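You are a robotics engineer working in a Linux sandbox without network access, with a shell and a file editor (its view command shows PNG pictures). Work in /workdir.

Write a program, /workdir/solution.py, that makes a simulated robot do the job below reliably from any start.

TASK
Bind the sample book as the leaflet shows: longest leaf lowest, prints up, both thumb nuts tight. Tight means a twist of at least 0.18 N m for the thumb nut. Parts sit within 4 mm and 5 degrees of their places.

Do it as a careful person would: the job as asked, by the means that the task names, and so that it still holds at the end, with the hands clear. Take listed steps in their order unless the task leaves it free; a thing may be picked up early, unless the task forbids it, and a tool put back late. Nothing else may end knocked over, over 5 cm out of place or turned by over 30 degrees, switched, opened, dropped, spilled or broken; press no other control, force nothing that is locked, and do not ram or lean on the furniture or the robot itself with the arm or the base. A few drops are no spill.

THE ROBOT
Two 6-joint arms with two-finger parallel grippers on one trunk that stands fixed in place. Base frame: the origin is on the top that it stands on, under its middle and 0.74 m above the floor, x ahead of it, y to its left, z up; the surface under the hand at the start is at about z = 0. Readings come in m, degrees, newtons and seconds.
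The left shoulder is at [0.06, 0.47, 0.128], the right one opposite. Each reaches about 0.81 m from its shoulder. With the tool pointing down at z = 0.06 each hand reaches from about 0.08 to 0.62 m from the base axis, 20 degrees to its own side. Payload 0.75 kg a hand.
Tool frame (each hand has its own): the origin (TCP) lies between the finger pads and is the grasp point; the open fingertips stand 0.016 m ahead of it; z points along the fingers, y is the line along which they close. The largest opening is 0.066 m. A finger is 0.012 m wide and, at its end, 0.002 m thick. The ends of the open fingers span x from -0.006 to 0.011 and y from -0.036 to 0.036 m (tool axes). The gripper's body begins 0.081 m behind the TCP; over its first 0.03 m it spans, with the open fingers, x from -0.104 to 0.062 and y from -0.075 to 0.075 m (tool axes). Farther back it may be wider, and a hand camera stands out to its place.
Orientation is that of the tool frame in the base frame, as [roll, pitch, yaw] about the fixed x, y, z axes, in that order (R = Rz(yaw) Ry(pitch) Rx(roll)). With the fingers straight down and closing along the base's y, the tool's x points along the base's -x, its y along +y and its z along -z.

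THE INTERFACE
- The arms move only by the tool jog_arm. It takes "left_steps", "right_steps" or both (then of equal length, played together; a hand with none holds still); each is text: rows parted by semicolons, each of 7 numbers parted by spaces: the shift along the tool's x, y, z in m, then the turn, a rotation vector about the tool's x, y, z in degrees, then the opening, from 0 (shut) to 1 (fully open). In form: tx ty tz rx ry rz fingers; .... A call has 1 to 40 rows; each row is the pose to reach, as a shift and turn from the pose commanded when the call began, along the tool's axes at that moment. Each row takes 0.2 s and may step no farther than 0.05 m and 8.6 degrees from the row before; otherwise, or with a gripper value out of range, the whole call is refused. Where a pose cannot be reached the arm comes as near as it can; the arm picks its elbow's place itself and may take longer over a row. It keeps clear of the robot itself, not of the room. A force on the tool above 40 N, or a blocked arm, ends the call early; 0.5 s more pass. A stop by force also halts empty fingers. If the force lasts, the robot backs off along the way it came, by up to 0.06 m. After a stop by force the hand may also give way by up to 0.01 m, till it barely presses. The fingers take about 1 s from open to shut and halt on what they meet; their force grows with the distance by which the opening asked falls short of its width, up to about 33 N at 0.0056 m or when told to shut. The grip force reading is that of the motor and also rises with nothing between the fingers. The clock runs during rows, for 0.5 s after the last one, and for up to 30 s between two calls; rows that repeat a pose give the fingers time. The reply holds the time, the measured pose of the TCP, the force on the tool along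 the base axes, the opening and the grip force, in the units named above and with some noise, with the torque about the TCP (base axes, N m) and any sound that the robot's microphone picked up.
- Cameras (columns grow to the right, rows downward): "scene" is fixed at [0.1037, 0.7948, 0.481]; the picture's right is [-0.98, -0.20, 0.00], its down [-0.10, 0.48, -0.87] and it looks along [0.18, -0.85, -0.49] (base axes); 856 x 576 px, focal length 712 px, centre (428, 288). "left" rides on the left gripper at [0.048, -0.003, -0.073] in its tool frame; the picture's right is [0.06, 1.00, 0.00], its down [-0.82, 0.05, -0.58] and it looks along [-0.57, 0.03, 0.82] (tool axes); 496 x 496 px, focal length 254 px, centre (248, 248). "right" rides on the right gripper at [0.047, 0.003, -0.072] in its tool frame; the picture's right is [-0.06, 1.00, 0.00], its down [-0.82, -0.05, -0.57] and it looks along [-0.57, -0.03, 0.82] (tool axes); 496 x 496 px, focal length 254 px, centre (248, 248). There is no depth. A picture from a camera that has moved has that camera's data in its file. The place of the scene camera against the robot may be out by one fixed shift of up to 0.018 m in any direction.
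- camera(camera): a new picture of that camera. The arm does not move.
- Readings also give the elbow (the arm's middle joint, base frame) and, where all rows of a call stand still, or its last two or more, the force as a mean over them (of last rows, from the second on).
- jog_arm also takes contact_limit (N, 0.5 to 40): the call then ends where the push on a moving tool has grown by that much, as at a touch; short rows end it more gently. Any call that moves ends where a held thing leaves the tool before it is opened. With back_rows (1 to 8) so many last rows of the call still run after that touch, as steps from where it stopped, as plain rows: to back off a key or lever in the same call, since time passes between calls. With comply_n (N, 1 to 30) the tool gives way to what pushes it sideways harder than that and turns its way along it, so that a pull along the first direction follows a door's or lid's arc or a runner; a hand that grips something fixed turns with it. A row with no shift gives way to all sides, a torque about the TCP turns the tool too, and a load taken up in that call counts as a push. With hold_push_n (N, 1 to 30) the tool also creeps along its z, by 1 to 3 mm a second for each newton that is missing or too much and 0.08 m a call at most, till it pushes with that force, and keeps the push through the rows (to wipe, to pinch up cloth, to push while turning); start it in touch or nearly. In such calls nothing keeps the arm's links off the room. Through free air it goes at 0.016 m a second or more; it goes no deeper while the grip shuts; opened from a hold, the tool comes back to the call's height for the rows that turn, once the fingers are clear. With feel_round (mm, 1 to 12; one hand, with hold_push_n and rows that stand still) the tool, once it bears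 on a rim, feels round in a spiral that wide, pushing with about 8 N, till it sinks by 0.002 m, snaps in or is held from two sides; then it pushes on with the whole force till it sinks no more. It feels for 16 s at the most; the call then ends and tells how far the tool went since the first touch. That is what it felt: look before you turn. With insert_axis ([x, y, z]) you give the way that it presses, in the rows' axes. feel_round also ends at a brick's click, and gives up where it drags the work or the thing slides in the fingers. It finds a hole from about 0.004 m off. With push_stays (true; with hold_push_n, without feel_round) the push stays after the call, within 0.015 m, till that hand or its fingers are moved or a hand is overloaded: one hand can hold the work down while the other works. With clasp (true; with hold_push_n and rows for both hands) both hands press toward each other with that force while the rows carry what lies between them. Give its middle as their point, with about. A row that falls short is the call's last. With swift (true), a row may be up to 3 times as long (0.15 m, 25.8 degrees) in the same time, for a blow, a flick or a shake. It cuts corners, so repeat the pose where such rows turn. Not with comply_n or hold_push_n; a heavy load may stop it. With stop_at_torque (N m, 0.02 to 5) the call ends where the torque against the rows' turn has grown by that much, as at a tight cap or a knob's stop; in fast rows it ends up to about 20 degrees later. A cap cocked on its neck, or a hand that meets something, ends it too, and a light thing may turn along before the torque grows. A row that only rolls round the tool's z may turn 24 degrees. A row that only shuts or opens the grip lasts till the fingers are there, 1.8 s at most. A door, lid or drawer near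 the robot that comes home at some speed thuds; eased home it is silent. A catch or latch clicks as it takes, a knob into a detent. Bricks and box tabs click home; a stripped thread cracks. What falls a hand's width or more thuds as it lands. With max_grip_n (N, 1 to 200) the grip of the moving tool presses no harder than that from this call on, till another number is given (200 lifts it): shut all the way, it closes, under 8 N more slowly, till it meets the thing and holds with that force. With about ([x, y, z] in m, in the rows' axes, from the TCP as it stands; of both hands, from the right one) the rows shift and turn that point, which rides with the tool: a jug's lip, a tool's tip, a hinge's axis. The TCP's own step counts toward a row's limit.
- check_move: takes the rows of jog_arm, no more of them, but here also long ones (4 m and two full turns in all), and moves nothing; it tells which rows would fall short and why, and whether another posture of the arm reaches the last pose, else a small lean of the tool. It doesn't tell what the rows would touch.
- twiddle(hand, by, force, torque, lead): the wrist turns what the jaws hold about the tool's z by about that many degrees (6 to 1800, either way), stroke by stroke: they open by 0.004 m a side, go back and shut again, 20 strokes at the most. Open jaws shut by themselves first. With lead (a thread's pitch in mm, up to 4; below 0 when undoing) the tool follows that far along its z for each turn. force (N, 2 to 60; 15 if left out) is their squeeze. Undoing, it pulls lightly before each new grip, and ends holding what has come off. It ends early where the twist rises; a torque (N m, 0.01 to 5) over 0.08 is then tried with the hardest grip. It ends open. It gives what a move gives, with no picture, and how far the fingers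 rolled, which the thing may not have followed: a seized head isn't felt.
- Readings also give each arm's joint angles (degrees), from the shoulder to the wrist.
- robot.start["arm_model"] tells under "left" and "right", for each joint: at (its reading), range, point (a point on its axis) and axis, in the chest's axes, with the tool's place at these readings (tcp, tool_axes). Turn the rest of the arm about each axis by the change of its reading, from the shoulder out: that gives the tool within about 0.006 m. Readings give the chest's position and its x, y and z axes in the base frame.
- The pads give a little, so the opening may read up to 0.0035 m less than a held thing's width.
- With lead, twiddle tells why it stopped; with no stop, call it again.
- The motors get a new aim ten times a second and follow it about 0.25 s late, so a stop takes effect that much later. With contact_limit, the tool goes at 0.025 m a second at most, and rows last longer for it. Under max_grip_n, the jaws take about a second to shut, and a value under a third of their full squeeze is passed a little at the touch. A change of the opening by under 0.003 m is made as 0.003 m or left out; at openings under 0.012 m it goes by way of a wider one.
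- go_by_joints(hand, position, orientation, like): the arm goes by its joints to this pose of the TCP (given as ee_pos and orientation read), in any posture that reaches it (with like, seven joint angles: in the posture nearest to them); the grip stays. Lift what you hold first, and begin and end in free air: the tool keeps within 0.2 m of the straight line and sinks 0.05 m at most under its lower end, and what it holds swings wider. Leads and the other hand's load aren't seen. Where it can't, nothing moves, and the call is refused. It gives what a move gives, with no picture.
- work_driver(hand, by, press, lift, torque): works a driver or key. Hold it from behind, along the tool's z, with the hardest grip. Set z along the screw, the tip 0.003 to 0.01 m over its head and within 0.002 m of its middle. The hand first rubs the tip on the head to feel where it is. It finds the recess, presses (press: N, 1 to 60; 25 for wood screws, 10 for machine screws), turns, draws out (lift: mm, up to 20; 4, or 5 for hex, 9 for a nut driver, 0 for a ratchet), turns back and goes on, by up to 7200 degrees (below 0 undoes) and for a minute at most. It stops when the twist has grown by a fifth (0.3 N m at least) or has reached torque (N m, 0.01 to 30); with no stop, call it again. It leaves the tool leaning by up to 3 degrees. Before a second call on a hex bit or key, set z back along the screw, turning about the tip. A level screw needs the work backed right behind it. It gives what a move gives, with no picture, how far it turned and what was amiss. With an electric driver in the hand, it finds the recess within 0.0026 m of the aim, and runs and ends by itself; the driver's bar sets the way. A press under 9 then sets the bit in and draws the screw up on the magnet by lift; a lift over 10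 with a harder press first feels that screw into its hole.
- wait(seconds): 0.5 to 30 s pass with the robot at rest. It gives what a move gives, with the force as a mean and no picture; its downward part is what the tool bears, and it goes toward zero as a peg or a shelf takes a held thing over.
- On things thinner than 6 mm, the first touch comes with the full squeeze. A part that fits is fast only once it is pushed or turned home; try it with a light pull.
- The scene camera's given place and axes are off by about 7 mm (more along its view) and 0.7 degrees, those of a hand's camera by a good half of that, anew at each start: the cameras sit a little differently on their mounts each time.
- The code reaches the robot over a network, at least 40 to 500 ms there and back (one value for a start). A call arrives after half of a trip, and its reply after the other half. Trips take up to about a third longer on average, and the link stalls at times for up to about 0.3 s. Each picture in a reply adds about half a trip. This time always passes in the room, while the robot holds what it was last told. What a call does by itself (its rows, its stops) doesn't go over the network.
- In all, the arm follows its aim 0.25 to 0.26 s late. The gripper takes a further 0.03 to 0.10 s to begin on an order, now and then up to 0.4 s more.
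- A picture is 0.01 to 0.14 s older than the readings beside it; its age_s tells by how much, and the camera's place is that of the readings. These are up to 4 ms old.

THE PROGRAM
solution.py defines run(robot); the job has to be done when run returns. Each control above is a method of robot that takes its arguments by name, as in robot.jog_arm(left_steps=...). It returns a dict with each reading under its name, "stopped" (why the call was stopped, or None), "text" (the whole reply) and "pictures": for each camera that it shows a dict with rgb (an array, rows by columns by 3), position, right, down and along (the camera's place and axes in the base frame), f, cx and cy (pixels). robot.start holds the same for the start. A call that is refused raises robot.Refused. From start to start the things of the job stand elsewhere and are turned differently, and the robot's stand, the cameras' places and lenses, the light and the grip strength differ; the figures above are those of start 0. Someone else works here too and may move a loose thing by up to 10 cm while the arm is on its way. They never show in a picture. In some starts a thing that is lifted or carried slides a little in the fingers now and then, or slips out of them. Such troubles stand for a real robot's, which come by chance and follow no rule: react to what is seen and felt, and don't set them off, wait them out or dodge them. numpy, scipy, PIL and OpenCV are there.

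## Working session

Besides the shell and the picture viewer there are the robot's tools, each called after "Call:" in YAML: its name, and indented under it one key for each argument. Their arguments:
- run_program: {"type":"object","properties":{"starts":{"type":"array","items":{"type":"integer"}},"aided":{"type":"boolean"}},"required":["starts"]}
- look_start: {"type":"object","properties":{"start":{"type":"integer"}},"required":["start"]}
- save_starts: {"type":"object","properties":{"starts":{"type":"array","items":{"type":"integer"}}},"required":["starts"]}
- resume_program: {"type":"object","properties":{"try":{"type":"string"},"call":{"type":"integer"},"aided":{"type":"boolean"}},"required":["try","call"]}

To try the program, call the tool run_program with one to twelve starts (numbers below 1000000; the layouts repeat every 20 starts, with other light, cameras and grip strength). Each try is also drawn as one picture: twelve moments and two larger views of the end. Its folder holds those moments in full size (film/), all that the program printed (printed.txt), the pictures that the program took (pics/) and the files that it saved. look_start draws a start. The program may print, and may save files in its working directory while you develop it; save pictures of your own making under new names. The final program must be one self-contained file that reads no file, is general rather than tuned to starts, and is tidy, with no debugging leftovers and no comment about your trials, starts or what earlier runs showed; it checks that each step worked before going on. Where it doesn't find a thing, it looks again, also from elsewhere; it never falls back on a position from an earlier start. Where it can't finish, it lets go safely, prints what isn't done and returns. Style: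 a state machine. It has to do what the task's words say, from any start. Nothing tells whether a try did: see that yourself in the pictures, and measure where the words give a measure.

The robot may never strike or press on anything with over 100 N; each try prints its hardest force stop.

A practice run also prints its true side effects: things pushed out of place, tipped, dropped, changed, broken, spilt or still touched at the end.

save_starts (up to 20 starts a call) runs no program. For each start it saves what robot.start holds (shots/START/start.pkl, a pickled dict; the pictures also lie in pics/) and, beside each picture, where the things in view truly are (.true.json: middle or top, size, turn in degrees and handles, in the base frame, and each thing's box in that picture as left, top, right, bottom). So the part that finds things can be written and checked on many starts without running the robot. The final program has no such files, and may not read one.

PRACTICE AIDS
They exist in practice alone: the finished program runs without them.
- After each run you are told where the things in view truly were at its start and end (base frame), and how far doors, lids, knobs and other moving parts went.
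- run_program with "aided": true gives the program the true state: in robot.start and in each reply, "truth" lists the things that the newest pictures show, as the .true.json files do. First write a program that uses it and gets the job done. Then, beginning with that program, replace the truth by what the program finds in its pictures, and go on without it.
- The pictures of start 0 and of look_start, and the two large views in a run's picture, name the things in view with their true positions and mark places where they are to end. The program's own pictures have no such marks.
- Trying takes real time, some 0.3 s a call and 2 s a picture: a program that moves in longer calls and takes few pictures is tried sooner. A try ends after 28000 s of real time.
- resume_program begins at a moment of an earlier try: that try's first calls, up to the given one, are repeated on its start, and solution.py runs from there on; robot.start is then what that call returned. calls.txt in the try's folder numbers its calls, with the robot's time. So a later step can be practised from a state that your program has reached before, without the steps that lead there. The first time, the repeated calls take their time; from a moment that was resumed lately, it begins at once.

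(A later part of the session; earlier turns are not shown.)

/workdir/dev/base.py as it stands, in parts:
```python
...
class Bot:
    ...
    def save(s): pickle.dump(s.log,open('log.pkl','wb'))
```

Call:
run_program:
  starts: [0]
  aided: true

```text
start 0: the program ran to its end; ended at 48 s after 34 calls; force stops 0; side effects: none; picture: runs/003_start0/film.png
truly, at the start (base frame, m): blue wave leaf middle [0.376, 0.269, 0.016], turned -84.0 degrees; red fern leaf middle [0.211, -0.283, 0.016], turned -93.0 degrees; green grass leaf middle [0.22, 0.249, 0.016], turned 91.0 degrees; purple vine leaf middle [0.378, -0.266, 0.016], turned -89.0 degrees; yellow lozenge leaf middle [0.295, 0.215, 0.016], turned -90.0 degrees; grey scroll leaf middle [0.295, -0.395, 0.016], turned -90.0 degrees; pink blossom leaf middle [0.292, -0.253, 0.016], turned 93.0 degrees; cream title leaf middle [0.295, 0.361, 0.016], turned -90.0 degrees; binding bar middle [0.466, 0.114, 0.005], turned 170.0 degrees; spacer collar middle [0.354, -0.095, 0.012], turned 103.0 degrees; spacer collar middle [0.162, 0.059, 0.012], turned -29.0 degrees; thumb nut middle [0.483, -0.061, 0.007], turned 174.0 degrees; sample book back middle [0.255, -0.02, 0.028], turned -90.0 degrees; sample book leaflet middle [0.622, -0.043, 0.133], turned -90.0 degrees
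truly, at the end (base frame, m): blue wave leaf middle [0.376, 0.269, 0.016], turned -84.0 degrees; red fern leaf middle [0.211, -0.283, 0.016], turned -93.0 degrees; green grass leaf middle [0.22, 0.249, 0.016], turned 91.0 degrees; purple vine leaf middle [0.378, -0.266, 0.016], turned -89.0 degrees; yellow lozenge leaf middle [0.295, 0.215, 0.016], turned -90.0 degrees; grey scroll leaf middle [0.295, -0.395, 0.016], turned -90.0 degrees; pink blossom leaf middle [0.292, -0.253, 0.016], turned 93.0 degrees; cream title leaf middle [0.295, 0.361, 0.016], turned -90.0 degrees; binding bar middle [0.466, 0.114, 0.005], turned 170.0 degrees; spacer collar middle [0.354, -0.095, 0.012], turned 103.0 degrees; spacer collar middle [0.162, 0.059, 0.012], turned -29.0 degrees; thumb nut middle [0.049, 0.145, 0.007], turned -161.0 degrees; thumb nut middle [0.483, -0.061, 0.007], turned 174.0 degrees; sample book back middle [0.255, -0.02, 0.028], turned -90.0 degrees; sample book leaflet middle [0.622, -0.043, 0.133], turned -90.0 degrees
, -1.2] w 0.066 0.0 stop None t 8.4 [] real 1.8
snap 2 leaflet right real 0.5
move right [ 0.49 -0.12  0.12] err mm [-3.360e+01 -1.094e+02 -1.000e-01] deg [-0.58  3.7  -0.14] F [5.1, 2.9, 0.5] w 0.066 0.1 stop None t 10.9 [] real 2.5
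snap 3 leaflet right real 0.5
move right [0.49 0.04 0.12] err mm [ -37.4 -110.5    7.7] deg [-0.3   3.2   0.33] F [-3.3, -6.0, -1.1] w 0.066 0.1 stop None t 13.2 [] real 2.2
snap 4 leaflet right real 0.7
move right [ 0.255 -0.09   0.15 ] err mm [ -30.1 -107.6   16.9] deg [-0.09  2.5  -0.3 ] F [1.9, 2.6, -0.2] w 0.066 0.0 stop None t 16.7 [] real 2.9
snap 5 book right real 0.8
move right [ 0.255 -0.09   0.085] err mm [ -34.7 -109.2   25.2] deg [ 0.6   2.1  -0.19] F [0.6, 0.5, 3.0] w 0.066 0.0 stop None t 18.4 [] real 1.7
snap 6 book right real 1.0
move right [ 0.255 -0.09   0.085] err mm [ -35.5 -108.7   23.5] deg [ 0.5   2.4  -0.19] F [1.1, 1.3, 1.2] w 0.0 25.3 stop None t 21.4 [] real 3.0
snap 7 book right real 0.8
move right [ 0.255 -0.12   0.085] err mm [ -35.3 -109.4   18.1] deg [-0.2  2.8  0.1] F [1.9, 2.5, 0.1] w 0.0655 0.0 stop None t 25.9 [] real 4.4
snap 8 book right real 1.1
move right [ 0.255 -0.09   0.085] err mm [ -36.4 -114.4   19.5] deg [-0.11  2.9   0.2 ] F [-2.5, -2.3, -0.3] w 0.0655 0.1 stop None t 29.3 [] real 3.1
snap 9 book right real 0.9
move right [ 0.255 -0.17   0.06 ] err mm [ -38.3 -108.3   20.1] deg [-0.1  2.8 -0. ] F [1.5, 2.9, 0.4] w 0.0655 0.0 stop None t 31.0 [] real 1.7
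move right [ 0.255 -0.17   0.06 ] err mm [ -37.7 -109.4   19.8] deg [ 0.   2.8 -0.1] F [2.1, 0.7, -0.1] w 0.0655 0.0 stop None t 34.1 [] real 3.5
move right [ 0.255 -0.17   0.06 ] err mm [ -37.7 -109.3   19.8] deg [0.1 2.8 0. ] F [1.3, 2.3, -0.6] w 0.0655 0.1 stop None t 37.3 [] real 3.2
snap 10 book right real 0.7
move right [ 0.292 -0.23   0.06 ] err mm [ -38.9 -108.4   16.9] deg [0.4  3.   0.01] F [3.3, 0.7, 0.5] w 0.0655 0.0 stop None t 38.9 [] real 1.6
snap 11 leaf right real 0.9
move right [ 0.354 -0.095  0.06 ] err mm [ -38.8 -112.7   14.1] deg [-0.2   3.1  -0.09] F [-2.5, -3.4, -0.8] w 0.0655 0.1 stop None t 42.5 [] real 4.1
snap 12 collar right real 0.9
move right [ 0.483 -0.061  0.05 ] err mm [ -41.4 -110.9    8. ] deg [ 0.   3.1 -0.1] F [-3.6, -1.1, -1.1] w 0.0655 0.1 stop None t 44.6 [] real 1.8
snap 13 nut right real 0.6
move right [0.466 0.114 0.05 ] err mm [ -37.7 -132.6    6.7] deg [-0.71  3.1   0.32] F [-3.7, -3.9, -0.3] w 0.0655 0.1 stop None t 47.1 [] real 2.4
snap 14 bar right real 0.7
snap 15  scene real 1.3
```

```bash
cd /workdir; ls runs/003_start0 runs/003_start0/*/; cat runs/003_start0/printed.txt | cut -c1-1500 | head -90; cat runs/003_start0/calls.txt | cut -c1-200|head
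```

```text
runs/003_start0:
calls.txt
film
film.png
log.pkl
pics
printed.txt
solution.py

runs/003_start0/film/:
00_0s.png
01_6s.png
02_13s.png
03_13s.png
04_18s.png
05_26s.png
06_31s.png
07_37s.png
08_43s.png
09_43s.png
10_48s.png
11_48s.png

runs/003_start0/pics/:
000_left.json
000_left.png
000_right.json
000_right.png
000_scene.json
000_scene.png
003_right.json
003_right.png
006_right.json
006_right.png
008_right.json
008_right.png
010_right.json
010_right.png
013_right.json
013_right.png
015_right.json
015_right.png
018_right.json
018_right.png
020_right.json
020_right.png
023_right.json
023_right.png
025_right.json
025_right.png
031_right.json
031_right.png
033_right.json
033_right.png
036_right.json
036_right.png
038_right.json
038_right.png
040_right.json
040_right.png
041_scene.json
041_scene.png
/workdir/runs/003_start0 True
[{'name': 'blue wave leaf', 'centre': [0.376, 0.269, 0.016], 'size': [0.212, 0.054, 0.003], 'yaw': -84.0, 'tilt': 0, 'foot_top_z': [0.014, 0.017]}, {'name': 'red fern leaf', 'centre': [0.211, -0.283, 0.016], 'size': [0.194, 0.054, 0.003], 'yaw': -93.0, 'tilt': 0, 'foot_top_z': [0.014, 0.017]}, {'name': 'green grass leaf', 'centre': [0.22, 0.249, 0.016], 'size': [0.176, 0.054, 0.003], 'yaw': 91.0, 'tilt': 0, 'foot_top_z': [0.014, 0.017]}, {'name': 'purple vine leaf', 'centre': [0.378, -0.266, 0.016], 'size': [0.158, 0.054, 0.003], 'yaw': -89.0, 'tilt': 0, 'foot_top_z': [0.014, 0.017]}, {'name': 'yellow lozenge leaf', 'centre': [0.295, 0.215, 0.016], 'size': [0.14, 0.054, 0.003], 'yaw': -90.0, 'tilt': 0, 'foot_top_z': [0.014, 0.017]}, {'name': 'grey scroll leaf', 'centre': [0.295, -0.395, 0.016], 'size': [0.122, 0.054, 0.003], 'yaw': -90.0, 'tilt': 0, 'foot_top_z': [0.014, 0.017]}, {'name': 'pink blossom leaf', 'centre': [0.292, -0.253, 0.016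], 'size': [0.104, 0.054, 0.003], 'yaw': 93.0, 'tilt': 0, 'foot_top_z': [0.014, 0.017]}, {'name': 'cream title leaf', 'centre': [0.295, 0.361, 0.016], 'size': [0.086, 0.054, 0.003], 'yaw': -90.0, 'tilt': 0, 'foot_top_z': [0.014, 0.017]}, {'name': 'binding bar', 'centre': [0.466, 0.114, 0.005], 'size': [0.024, 0.112, 0.01], 'yaw': 170.0, 'tilt': 0, 'foot_top_z': [0.0, 0.01]}, {'name': 'spacer collar', 'centre': [0.354, -0.095, 0.012], 'size': [0.02, 0.02, 0.025], 'yaw': 103.0, 'tilt': 0, 'foot_top_z': [0.0, 0.025]}, {'name': 'spacer collar',
move left [0.3  0.3  0.25] err mm [ 1.6 -0.1  0.3] deg [-0.3 -0.   0.1] F [1.9, -1.9, 0.2] w 0.066 0.2 stop None t 2.3 [] real 2.2
time_s: 2.3
left_ee_pos: [0.3016, 0.2999, 0.2503]
left_orientation: [-179.7, 0.0, -179.9]
left_ft_force: [1.9, -1.9, 0.2]
left_wrist_torque: [-0.01, -0.1, 0.02]
left_gripper_width: 0.066
left_finger_force: 0.2
left_joint angles: [35.0, -12.1, 0.0, 99.0, 0.3, 92.9, 35.1]
left_elbow: [0.056, 0.4729, 0.4338]
right_ee_pos: [0.3061, -0.1763, 0.287]
right_orientation: [-179.1, -0.5, -179.7]
right_ft_force: [1.2, 1.1, 1.4]
right_wrist_torque: [-0.06, 0.08, 0.0]
right_gripper_width: 0.066
right_finger_force: 0.0
right_joint angles: [50.1, 6.8, 0.0, 70.2, -0.1, 104.1, 49.8]
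right_elbow: [0.121, -0.397, 0.4191]
left joints allow a turn about the tool's z of: [210.0, -140.0]
chest position: [0.0001, 0.0001, 0.1279]
chest axes: [[1.0, 0.0, 0.0], [0.0, 1.0, 0.0], [0.0, 0.0, 1.0]]
dict_keys(['stopped', 'text', 'time_s', 'left_ee_pos', 'left_orientation', 'left_ft_force', 'left_wrist_torque', 'left_gripper_width', 'left_finger_force', 'left_joint angles', 'left_elbow', 'right_ee_pos', 'right_orientation', 'right_ft_force', 'right_wrist_torque', 'right_gripper_width', 'right_finger_force', 'right_joint angles', 'right_elbow', "left joints allow a turn about the tool's z of", 'chest position', 'chest axes', 'truth', 'pictures'])
move right [ 0.46 -0.04  0.23] err mm [-28.9 -26.6   5. ] deg [-0.89  3.7   0.1 ] F [-0.8, -1.6, -0.6] w 0.066 0.0 stop None t 4.4 [] real 2.5
snap 0 leaflet right real 0.7
taken
dict_keys(['stopped', 'text', 'taken', 'truth', 'pictures'])
move right [ 0.5  -0.12  0.18] err mm [-30.2 -25.3  -2.6] deg [-0.88  3.8  -0.2 ] F [6.0, 4.9, 2.0] w 0.066 0.0 stop None t 6.4 [] real 2.1
snap 1 leaflet right real 0.9
move right [0.5  0.05 0.18] err mm [ -33.9 -109.9    3.7] deg [-0.49  3.3  -0.02] F [-3.6, -3.0, -1.2] w 0.066 0.0 stop None t 8.4 [] real 1.8
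snap 2 leaflet right real 0.5
move right [ 0.49 -0.12  0.12] err mm [-3.360e+01 -1.094e+02 -1.000e-01] deg [-0.58  3.7  -0.14] F [5.1, 2.9, 0.5] w 0.066 0.1 stop None t 10.9 [] real 2.5
snap 3 leaflet right real 0.5
move right [0.49 0.04 0.12] err mm [ -37.4 -110.5    7.7] deg [-0.3   3.2   0.33] F [-3.3, -6.0, -1.1] w 0.066 0.1 stop None t 13.2 [] real 2.2
snap 4 leaflet right real 0.7
move right [ 0.255 -0.09   0.15 ] err mm [ -30.1 -107.6   16.9] deg [-0.09  2.5  -0.3 ] F [1.9, 2.6, -0.2] w 0.066 0.0 stop None t 16.7 [] real 2.9
snap 5 book right real 0.8
move right [ 0.255 -0.09   0.085] err mm [ -34.7 -109.2   25.2] deg [ 0.6   2.1  -0.19] F [0.6, 0.5, 3.0] w 0.066 0.0 stop None t 18.4 [] real 1.7
snap 6 book right real 1.0
move right [ 0.255 -0.09   0.085] err mm [ -35.5 -108.7   23.5] deg [ 0.5   2.4  -0.19] F [1.1, 1.3, 1.2] w 0.0 25.3 stop None t 21.4 [] real 3.0
snap 7 book right real 0.8
move right [ 0.255 -0.12   0.085] err mm [ -35.3 -109.4   18.1] deg [-0.2  2.8  0.1] F [1.9, 2.5, 0.1] w 0.0655 0.0 stop None t 25.9 [] real 4.4
snap 8 book right real 1.1
move right [ 0.255 -0.09   0.085] err mm [ -36.4 -114.4   19.5] deg [-0.11  2.9   0.2 ] F [-2.5, -2.3, -0.3] w 0.0655 0.1 stop None t 29.3 [] real 3.1
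snap 9 book right real 0.9
move right [ 0.255 -0.17   0.06 ] err mm [ -38.3 -108.3   20.1] deg [-0.1  2.8 -0. ] F [1.5, 2.9, 0.4] w 0.0655 0.0 stop None t 31.0 [] real 1.7
move right [ 0.255 -0.17   0.06 ] err mm [ -37.7 -109.4   19.8] deg [ 0.   2.8 -0.1] F [2.1, 0.7, -0.1] w 0.0655 0.0 stop None t 34.1 [] real 3.5
move right [ 0.255 -0.17   0.06 ] err mm [ -37.7 -109.3   19.8] deg [0.1 2.8 0. ] F [1.3, 2.3, -0.6] w 0.0655 0.1 stop None t 37.3 [] real 3.2
snap 10 book right real 0.7
move right [ 0.292 -0.23   0.06 ] err mm [ -38.9 -108.4   16.9] deg [0.4  3.   0.01] F [3.3, 0.7, 0.5] w 0.0655 0.0 stop None t 38.9 [] real 1.6
snap 11 leaf right real 0.9
move right [ 0.354 -0.095  0.06 ] err mm [ -38.8 -112.7   14.1] deg [-0.2   3.1  -0.09] F [-2.5, -3.4, -0.8] w 0.0655 0.1 stop None t 42.5 [] real 4.1
snap 12 collar right real 0.9
move right [ 0.483 -0.061  0.05 ] err mm [ -41.4 -110.9    8. ] deg [ 0.   3.1 -0.1] F [-3.6, -1.1, -1.1] w 0.0655 0.1 stop None t 44.6 [] real 1.8
snap 13 nut right real 0.6
move right [0.466 0.114 0.05 ] err mm [ -37.7 -132.6    6.7] deg [-0.71  3.1   0.32] F [-3.7, -3.9, -0.3] w 0.0655 0.1 stop None t 47.1 [] real 2.4
snap 14 bar right real 0.7
snap 15  scene real 1.3
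1 2.3 s jog_arm
2 4.4 s jog_arm
3 4.6 s camera
4 6.4 s jog_arm
5 6.6 s camera
6 8.4 s jog_arm
7 8.6 s camera
8 10.9 s jog_arm
9 11.2 s camera
10 13.2 s jog_arm
```

View /workdir/runs/003_start0/film.png

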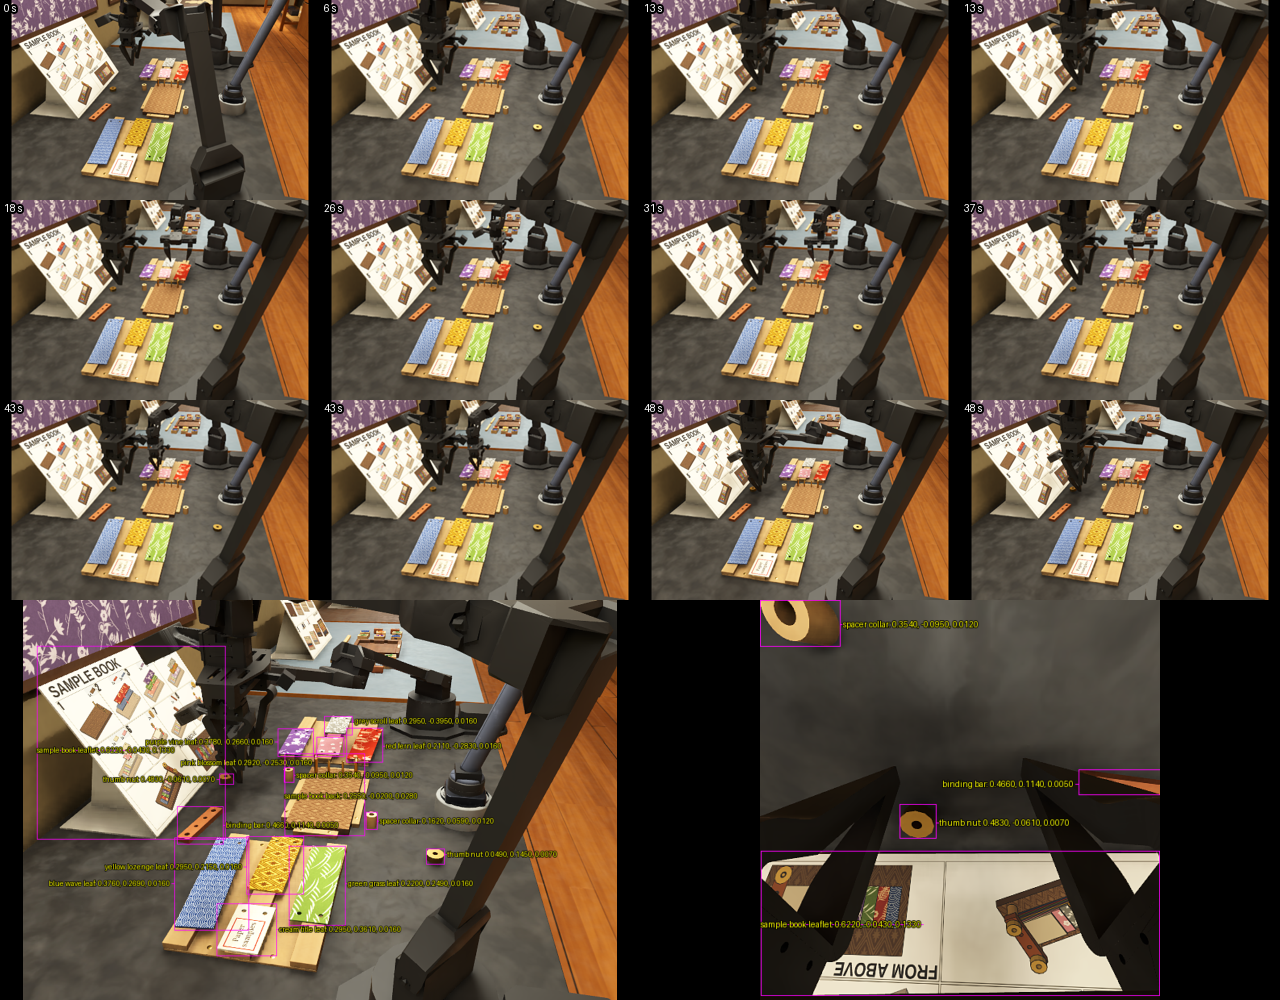

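```bash
cd /workdir; cat > dev/mont.py <<'E'
import sys,glob
from PIL import Image,ImageDraw
def mont(files,out,cols=3,scale=1,rot=False):
    ims=[Image.open(f).convert('RGB') for f in files]
    if rot: ims=[i.rotate(180) for i in ims]
    w=int(max(i.width for i in ims)*scale);h=int(max(i.height for i in ims)*scale)
    W=Image.new('RGB',(w*min(cols,len(ims)),h*((len(ims)+cols-1)//cols)))
    for k,i in enumerate(ims):
        j=i.resize((int(i.width*scale),int(i.height*scale)),Image.LANCZOS)
        ImageDraw.Draw(j).text((3,3),files[k].split('/')[-1],fill=(255,0,255))
        W.paste(j,(w*(k%cols),h*(k//cols)))
    W.save(out)
if __name__=='__main__':
    mont(sys.argv[4:],sys.argv[1],int(sys.argv[2]),float(sys.argv[3]))
E
cd runs/003_start0/pics; python3 -c "
import sys; sys.path.insert(0,'/workdir/dev')
from mont import *
mont(['003_right.png','006_right.png','008_right.png','013_right.png'],'/workdir/pics/a.png',2,1.8,True)
mont(['015_right.png','018_right.png','020_right.png','023_right.png','025_right.png','031_right.png','033_right.png','036_right.png','038_right.png'],'/workdir/pics/b.png',3,1.1)
"
```

```text
(no output)
```

View /workdir/pics/a.png

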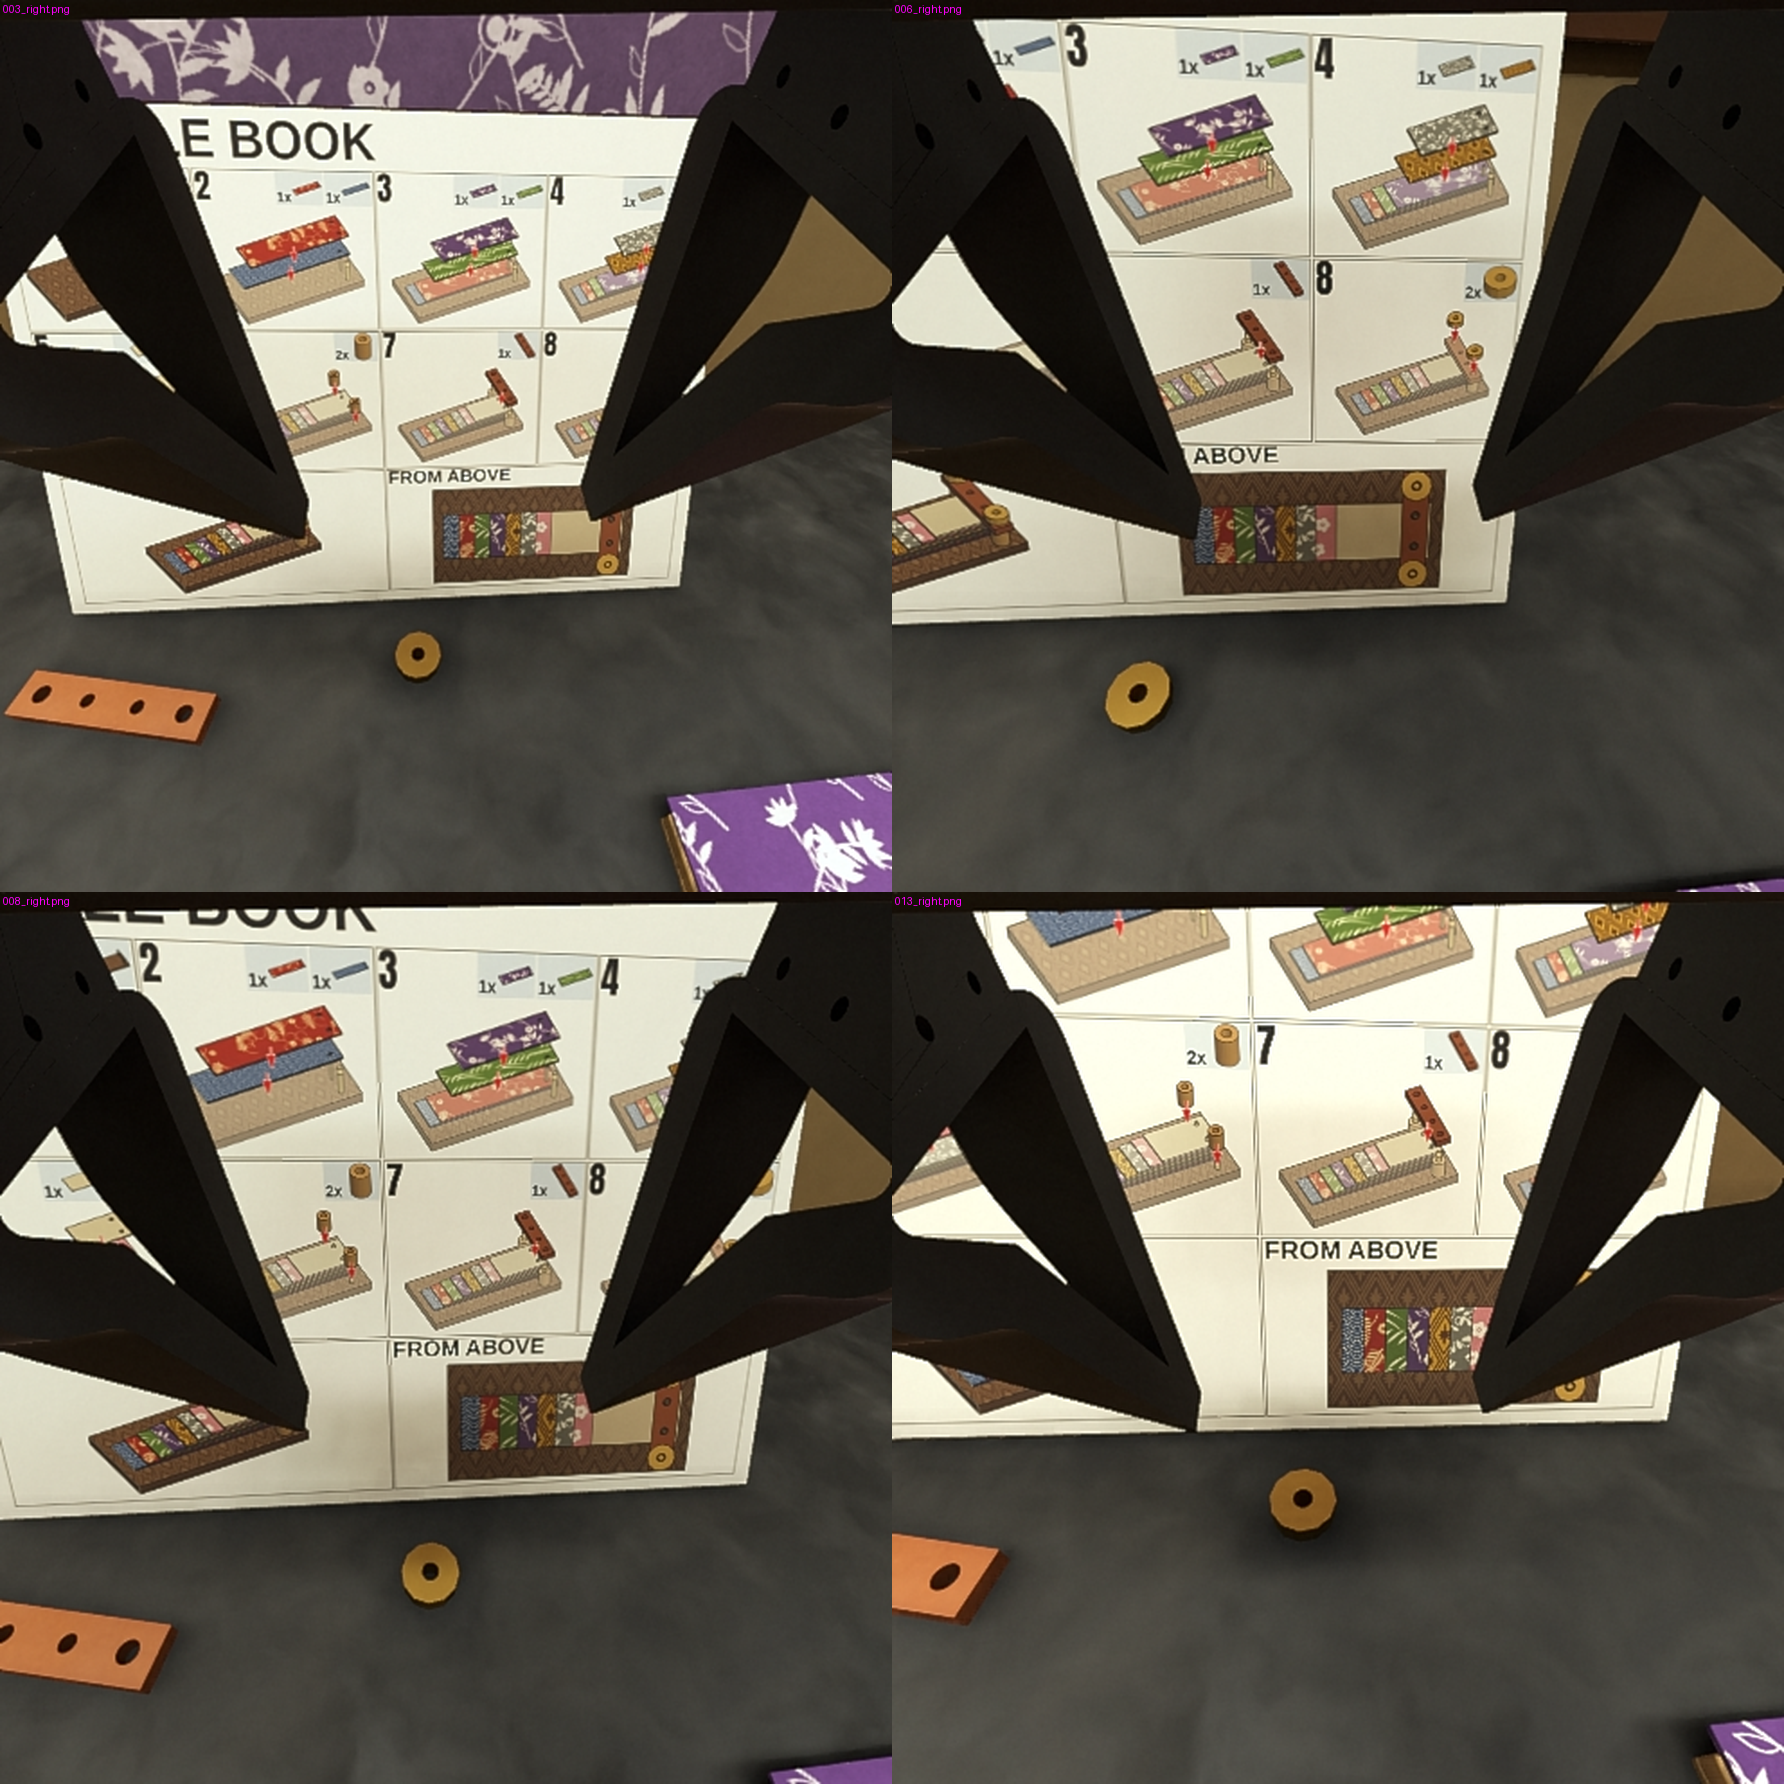

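View /workdir/pics/b.png

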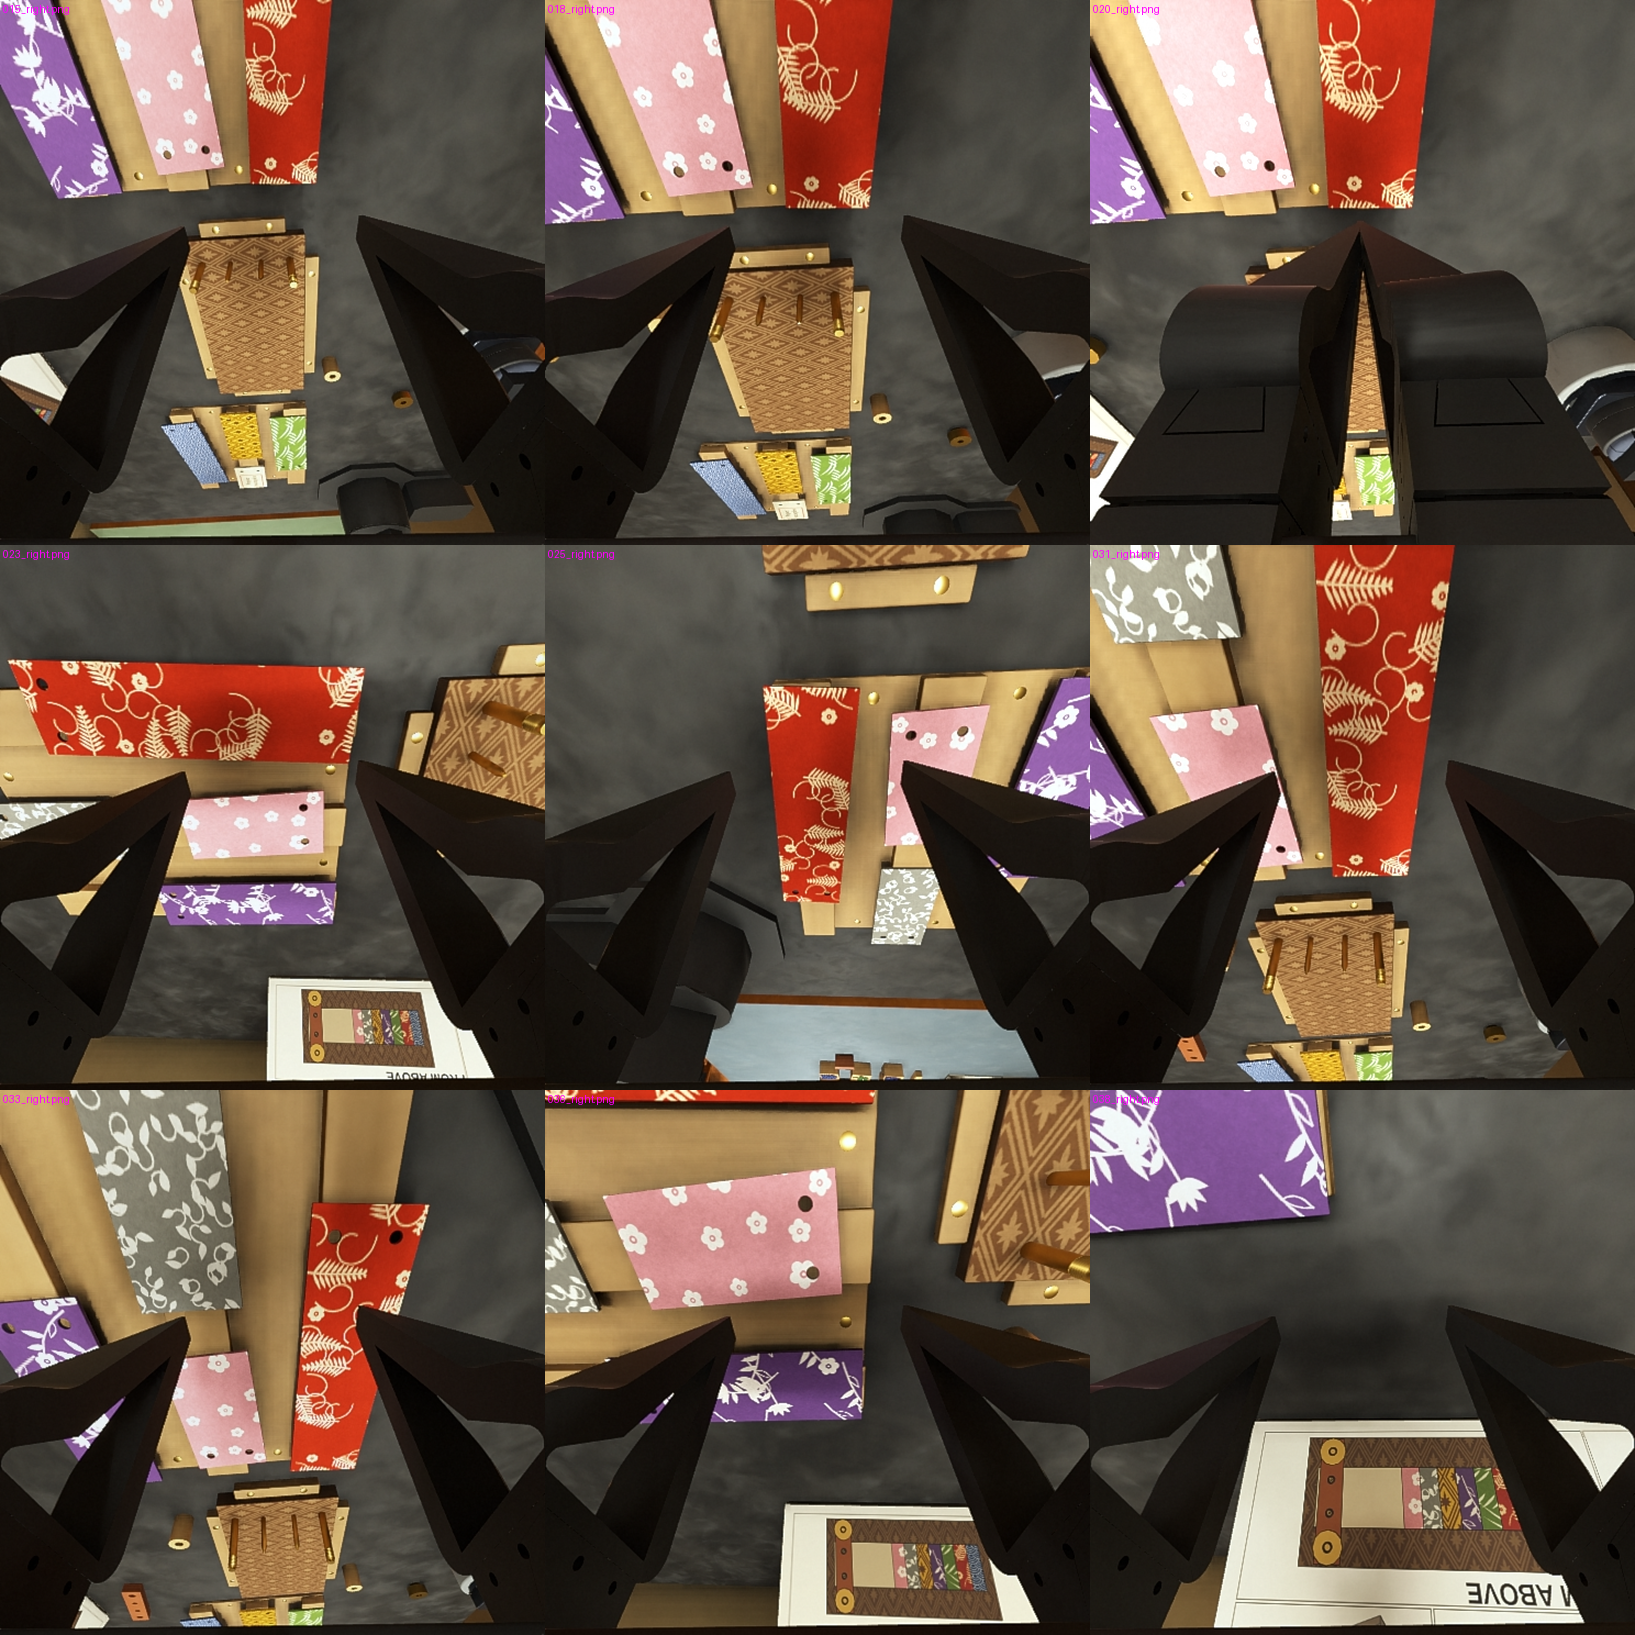

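```bash
cd /workdir; cat > dev/base.py <<'E'
import numpy as np, pickle, os, time
from scipy.spatial.transform import Rotation as Rot
np.set_printoptions(suppress=True,linewidth=160)
def Rof(o): return Rot.from_euler('xyz',o,degrees=True).as_matrix()
def down(yaw,pitch=0):
    # yaw: direction (deg) in which the camera looks over the table (tool -x); pitch>0: camera looks more steeply
    return Rot.from_euler('z',yaw,degrees=True).as_matrix()@np.diag([-1.,1,-1])@Rot.from_euler('y',pitch,degrees=True).as_matrix()
J=[0,1,3,4,5,6]
class Kin:
    def __init__(s,m,chest=(0,0,0.128)):
        s.at=np.array(m['at'])[J]; s.rng=np.array(m['range'])[J]; s.pt=np.array(m['point'])[J]+chest
        s.ax=np.array(m['axis'])[J]; s.ax/=np.linalg.norm(s.ax,axis=1)[:,None]
        s.tcp=np.array(m['tcp'])+chest; s.R0=Rot.from_matrix(np.array(m['tool_axes']).T).as_matrix()
    def fk(s,q):
        Rs=Rot.from_rotvec(s.ax*np.radians(q-s.at)[:,None]).as_matrix()
        R=np.eye(3);t=np.zeros(3);P=[];A=[]
        for i in range(6):
            P.append(R@s.pt[i]+t);A.append(R@s.ax[i])
            t=t+R@(s.pt[i]-Rs[i]@s.pt[i]);R=R@Rs[i]
        return R@s.tcp+t,R@s.R0,np.array(P),np.array(A)
    def jac(s,q):
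        p,R,P,A=s.fk(q); return np.vstack([np.cross(A,p-P).T,A.T])
    def ik(s,p,R,q):
        q=np.array(q,float)
        for it in range(60):
            pp,RR,P,A=s.fk(q)
            e=np.r_[p-pp,Rot.from_matrix(R@RR.T).as_rotvec()*0.2]
            if np.linalg.norm(e)<1e-5: return q
            Jm=np.vstack([np.cross(A,pp-P).T,A.T*0.2])
            d=np.degrees(np.linalg.solve(Jm.T@Jm+1e-5*np.eye(6),Jm.T@e))
            q=q+d*min(1,20/np.abs(d).max())
        return None
class Bot:
    def __init__(s,robot):
        s.r=robot; s.last=robot.start; s.log=[]
        s.cmd={h:(np.array(s.last[h+'_ee_pos'],float),Rof(s.last[h+'_orientation'])) for h in('left','right')}
        s.g={'left':1.,'right':1.}
        s.kin={h:Kin(robot.start['arm_model'][h]) for h in s.g}
    def pose(s,h): return np.array(s.last[h+'_ee_pos'],float),Rof(s.last[h+'_orientation'])
    def q(s,h): return np.array(s.last[h+'_joint angles'])[J]
    def move(s,h,p,R=None,g=None,step=0.03,ang=8,hold=0,**kw):
        p0,R0=s.cmd[h]; p=np.array(p,float); R=R0 if R is None else R
        if g is not None: s.g[h]=g
        qq=s.kin[h].ik(p,R,s.q(h))
        if qq is None or (qq<s.kin[h].rng[:,0]+2).any() or (qq>s.kin[h].rng[:,1]-2).any() or qq[2]>150 and False: print('unreachable',h,p,qq); return None
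        d=R0.T@(p-p0); w=Rot.from_matrix(R0.T@R).as_rotvec(degrees=True)
        n=int(max(1,np.ceil(np.linalg.norm(d)/step),np.ceil(np.linalg.norm(w)/ang)))
        rows=[np.r_[d*k/n,w*k/n,s.g[h]] for k in range(1,n+1)]; rows+=[rows[-1]]*hold
        t=time.time()
        s.last=s.r.jog_arm(**{h+'_steps':'; '.join(' '.join('%.5f'%v for v in r) for r in rows)},**kw)
        s.cmd[h]=(p,R)
        q,Q=s.pose(h)
        print('move',h[0],p.round(4),'err',((q-p)*1000).round(1),Rot.from_matrix(Q@R.T).as_rotvec(degrees=True).round(1),'dq',(s.q(h)-qq).round(1),'F',s.last[h+'_ft_force'],'w',s.last[h+'_gripper_width'],s.last[h+'_finger_force'],s.last['stopped'],'t',s.last['time_s'])
        extra=[l for l in s.last['text'].split('\n') if not l.startswith(('left','right','chest','time_s'))]
        if extra: print('   ',extra)
        return s.last
    def snap(s,c,tag=''):
        r=s.r.camera(camera=c); s.log.append((tag,c,r,s.last,dict(s.cmd))); print('snap',len(s.log)-1,tag,c); return r
    def save(s): pickle.dump((s.r.start,s.log),open('log.pkl','wb'))
E
cat > dev/t1.py <<'E'
from base import *
d=pickle.load(open('../shots/0/start.pkl','rb'))
for h in ['left','right']:
    k=Kin(d['arm_model'][h]); q0=k.at
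    print(h,k.fk(q0)[0],d[h+'_ee_pos'])
    for p,R in [([0.3,0.3,0.25],down(0)),([0.305,-0.12,0.03],down(90,25)),([0.305,-0.12,0.03],down(90,35)),([0.205,-0.07,0.03],down(90,25)),([0.245,0.41,0.03],down(90,25)),([0.16,0.3,0.03],down(-90,25)),([0.305,0.02,0.03],down(90,0)),([0.035,0.1,0.02],down(180,0)),([0.035,-0.1,0.02],down(90,0))]:
        print(p,k.ik(np.array(p),R,q0))
E
cd dev; python3 t1.py
```

```text
left [0.3423 0.0827 0.2102] [0.3422, 0.0826, 0.2102]
[0.3, 0.3, 0.25] [ 35.31597245 -12.23550808  99.17736387   0.02277939  93.09069241  35.27023006]
[0.305, -0.12, 0.03] [ 64.14052516  50.18648771  51.99186008  12.90911968  55.69566256 148.88420802]
[0.305, -0.12, 0.03] [ 62.72920602  44.86345206  65.61860403  24.08817052  40.12248687 138.19631147]
[0.205, -0.07, 0.03] [ 72.33845229  32.55653856  84.77233837  11.70222529  39.25256779 154.74750227]
[0.245, 0.41, 0.03] [ -7.54079096 -13.95635048 151.80160654  32.87431699  50.62604528  59.34455831]
[0.16, 0.3, 0.03] [ 68.55676281   1.0538824  134.93689964  -9.63020543  67.79638389 -15.96709508]
[0.305, 0.02, 0.03] [ 61.43004463  37.43308566  72.08648513   0.01599691  70.4322166  151.37649426]
[0.035, 0.1, 0.02] [ 93.87208266  14.64636367 113.03464226  -0.06784978  52.31820633 -86.13595449]
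[0.035, -0.1, 0.02] [ 92.5091239   52.3176741   46.21091776  -0.00985041  81.41846994 182.46294233]
right [ 0.3058 -0.1759  0.2869] [0.3059, -0.1759, 0.287]
[0.3, 0.3, 0.25] None
[0.305, -0.12, 0.03] [ 60.57202351  36.27613621  78.06075831 -12.01921062  87.85041093 -26.66163234]
[0.305, -0.12, 0.03] [ 62.18701658  42.86678697  69.42835454 -15.75303442  99.16156702 -25.97941713]
[0.205, -0.07, 0.03] [ 73.3282163   37.57323011  75.68832182  -6.98201776  90.84109686 -15.33127112]
[0.245, 0.41, 0.03] None
[0.16, 0.3, 0.03] None
[0.305, 0.02, 0.03] [ 63.42985748  45.39836859  57.41025686  -0.02667816  77.22593419 -26.61226353]
[0.035, 0.1, 0.02] [ 92.51701871  52.36811848  46.11928589  -0.05250308  81.50577652 -87.52320638]
[0.035, -0.1, 0.02] [ 93.85288549  14.65787505 113.02595488  -0.00026404  52.35619971   3.80504046]
```

```bash
cd /workdir; cat > dev/e2.py <<'E'
def run(robot):
    b=Bot(robot)
    b.move('left',[0.30,0.35,0.25],down(0))
    h='right'
    def v(p,yaw,pitch=0,tag='book'):
        if b.move(h,p,down(yaw,pitch),hold=1) is not None: b.snap(h,tag)
    v([0.30,-0.15,0.25],0,20); v([0.30,-0.05,0.2],0,20); v([0.30,-0.28,0.2],0,20); v([0.26,-0.25,0.2],45,20)
    v([0.255,-0.1,0.16],90,0); v([0.255,-0.08,0.10],90,0); v([0.255,-0.08,0.075],90,0); v([0.255,-0.085,0.075],90,20); v([0.255,-0.118,0.075],90,0)
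    v([0.24,-0.118,0.075],135,0); v([0.24,-0.118,0.075],175,0); v([0.255,-0.118,0.075],90,0)
    v([0.27,-0.118,0.075],45,0); v([0.28,-0.118,0.075],0,0);v([0.28,-0.118,0.075],-45,0); v([0.255,-0.13,0.075],-90,0)
    v([0.255,-0.11,0.075],0,0); v([0.255,-0.09,0.075],90,0)
    p=np.array([0.255,-0.09,0.075])
    for ax in range(3):
        for d in [1,2,3,4,6,5,4,3,2,0]:
            q=p.copy(); q[ax]+=d/1000
            b.move(h,q)
            if d in(2,4,6,0): b.snap(h,'step')
    print(robot.check_move(right_steps='0 0 0 0 0 0 1')['text'])
    print(robot.check_move(right_steps='0 0 0 0 0 0 1; -0.6 0 0 0 0 0 1')['text'])
    print(robot.wait(seconds=1)['text'])
    r=robot.go_by_joints(hand='right',position=[0.255,-0.09,0.09],orientation=list(Rot.from_matrix(down(90)).as_euler('xyz',degrees=True))); print(r['text'])
    b.cmd[h]=(np.array([0.255,-0.09,0.09]),down(90)); b.last=r
    b.move(h,[0.255,-0.09,0.09])
    for g in [0.82,0.5,0.42,0.3,0,1]:
        b.move(h,[0.255,-0.09,0.09],g=g); b.snap(h,'grip')
    v([0.295,-0.25,0.08],90,0,'leaf');v([0.21,-0.33,0.06],90,0,'leaf');v([0.36,-0.30,0.08],90,0,'leaf');v([0.354,-0.095,0.06],0,0,'collar');v([0.45,-0.061,0.05],0,0,'nut')
    b.move(h,[0.30,-0.35,0.25],down(0))
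    h='left'
    v([0.30,0.25,0.25],0,20); v([0.30,0.1,0.2],0,20); v([0.28,0.0,0.2],0,20); v([0.255,-0.02,0.15],60,20)
    v([0.255,-0.05,0.10],90,20); v([0.255,-0.08,0.075],90,20); v([0.255,-0.08,0.075],90,30); v([0.255,-0.04,0.075],90,0)
    v([0.255,-0.04,0.075],0,0);v([0.255,-0.04,0.075],-90,0); v([0.255,-0.08,0.075],-90,-20)
    v([0.22,0.28,0.08],-90,20,'leaf'); v([0.295,0.25,0.1],0,20,'leaf'); v([0.295,0.2,0.07],90,20,'leaf'); v([0.295,0.37,0.07],90,20,'leaf');v([0.376,0.22,0.07],90,20,'leaf')
    v([0.44,0.114,0.07],0,10,'bar'); v([0.162,0.059,0.07],0,10,'collar')
    b.snap('scene')
    b.save()
E
cat dev/base.py dev/e2.py > solution.py
```

```text
(no output)
```

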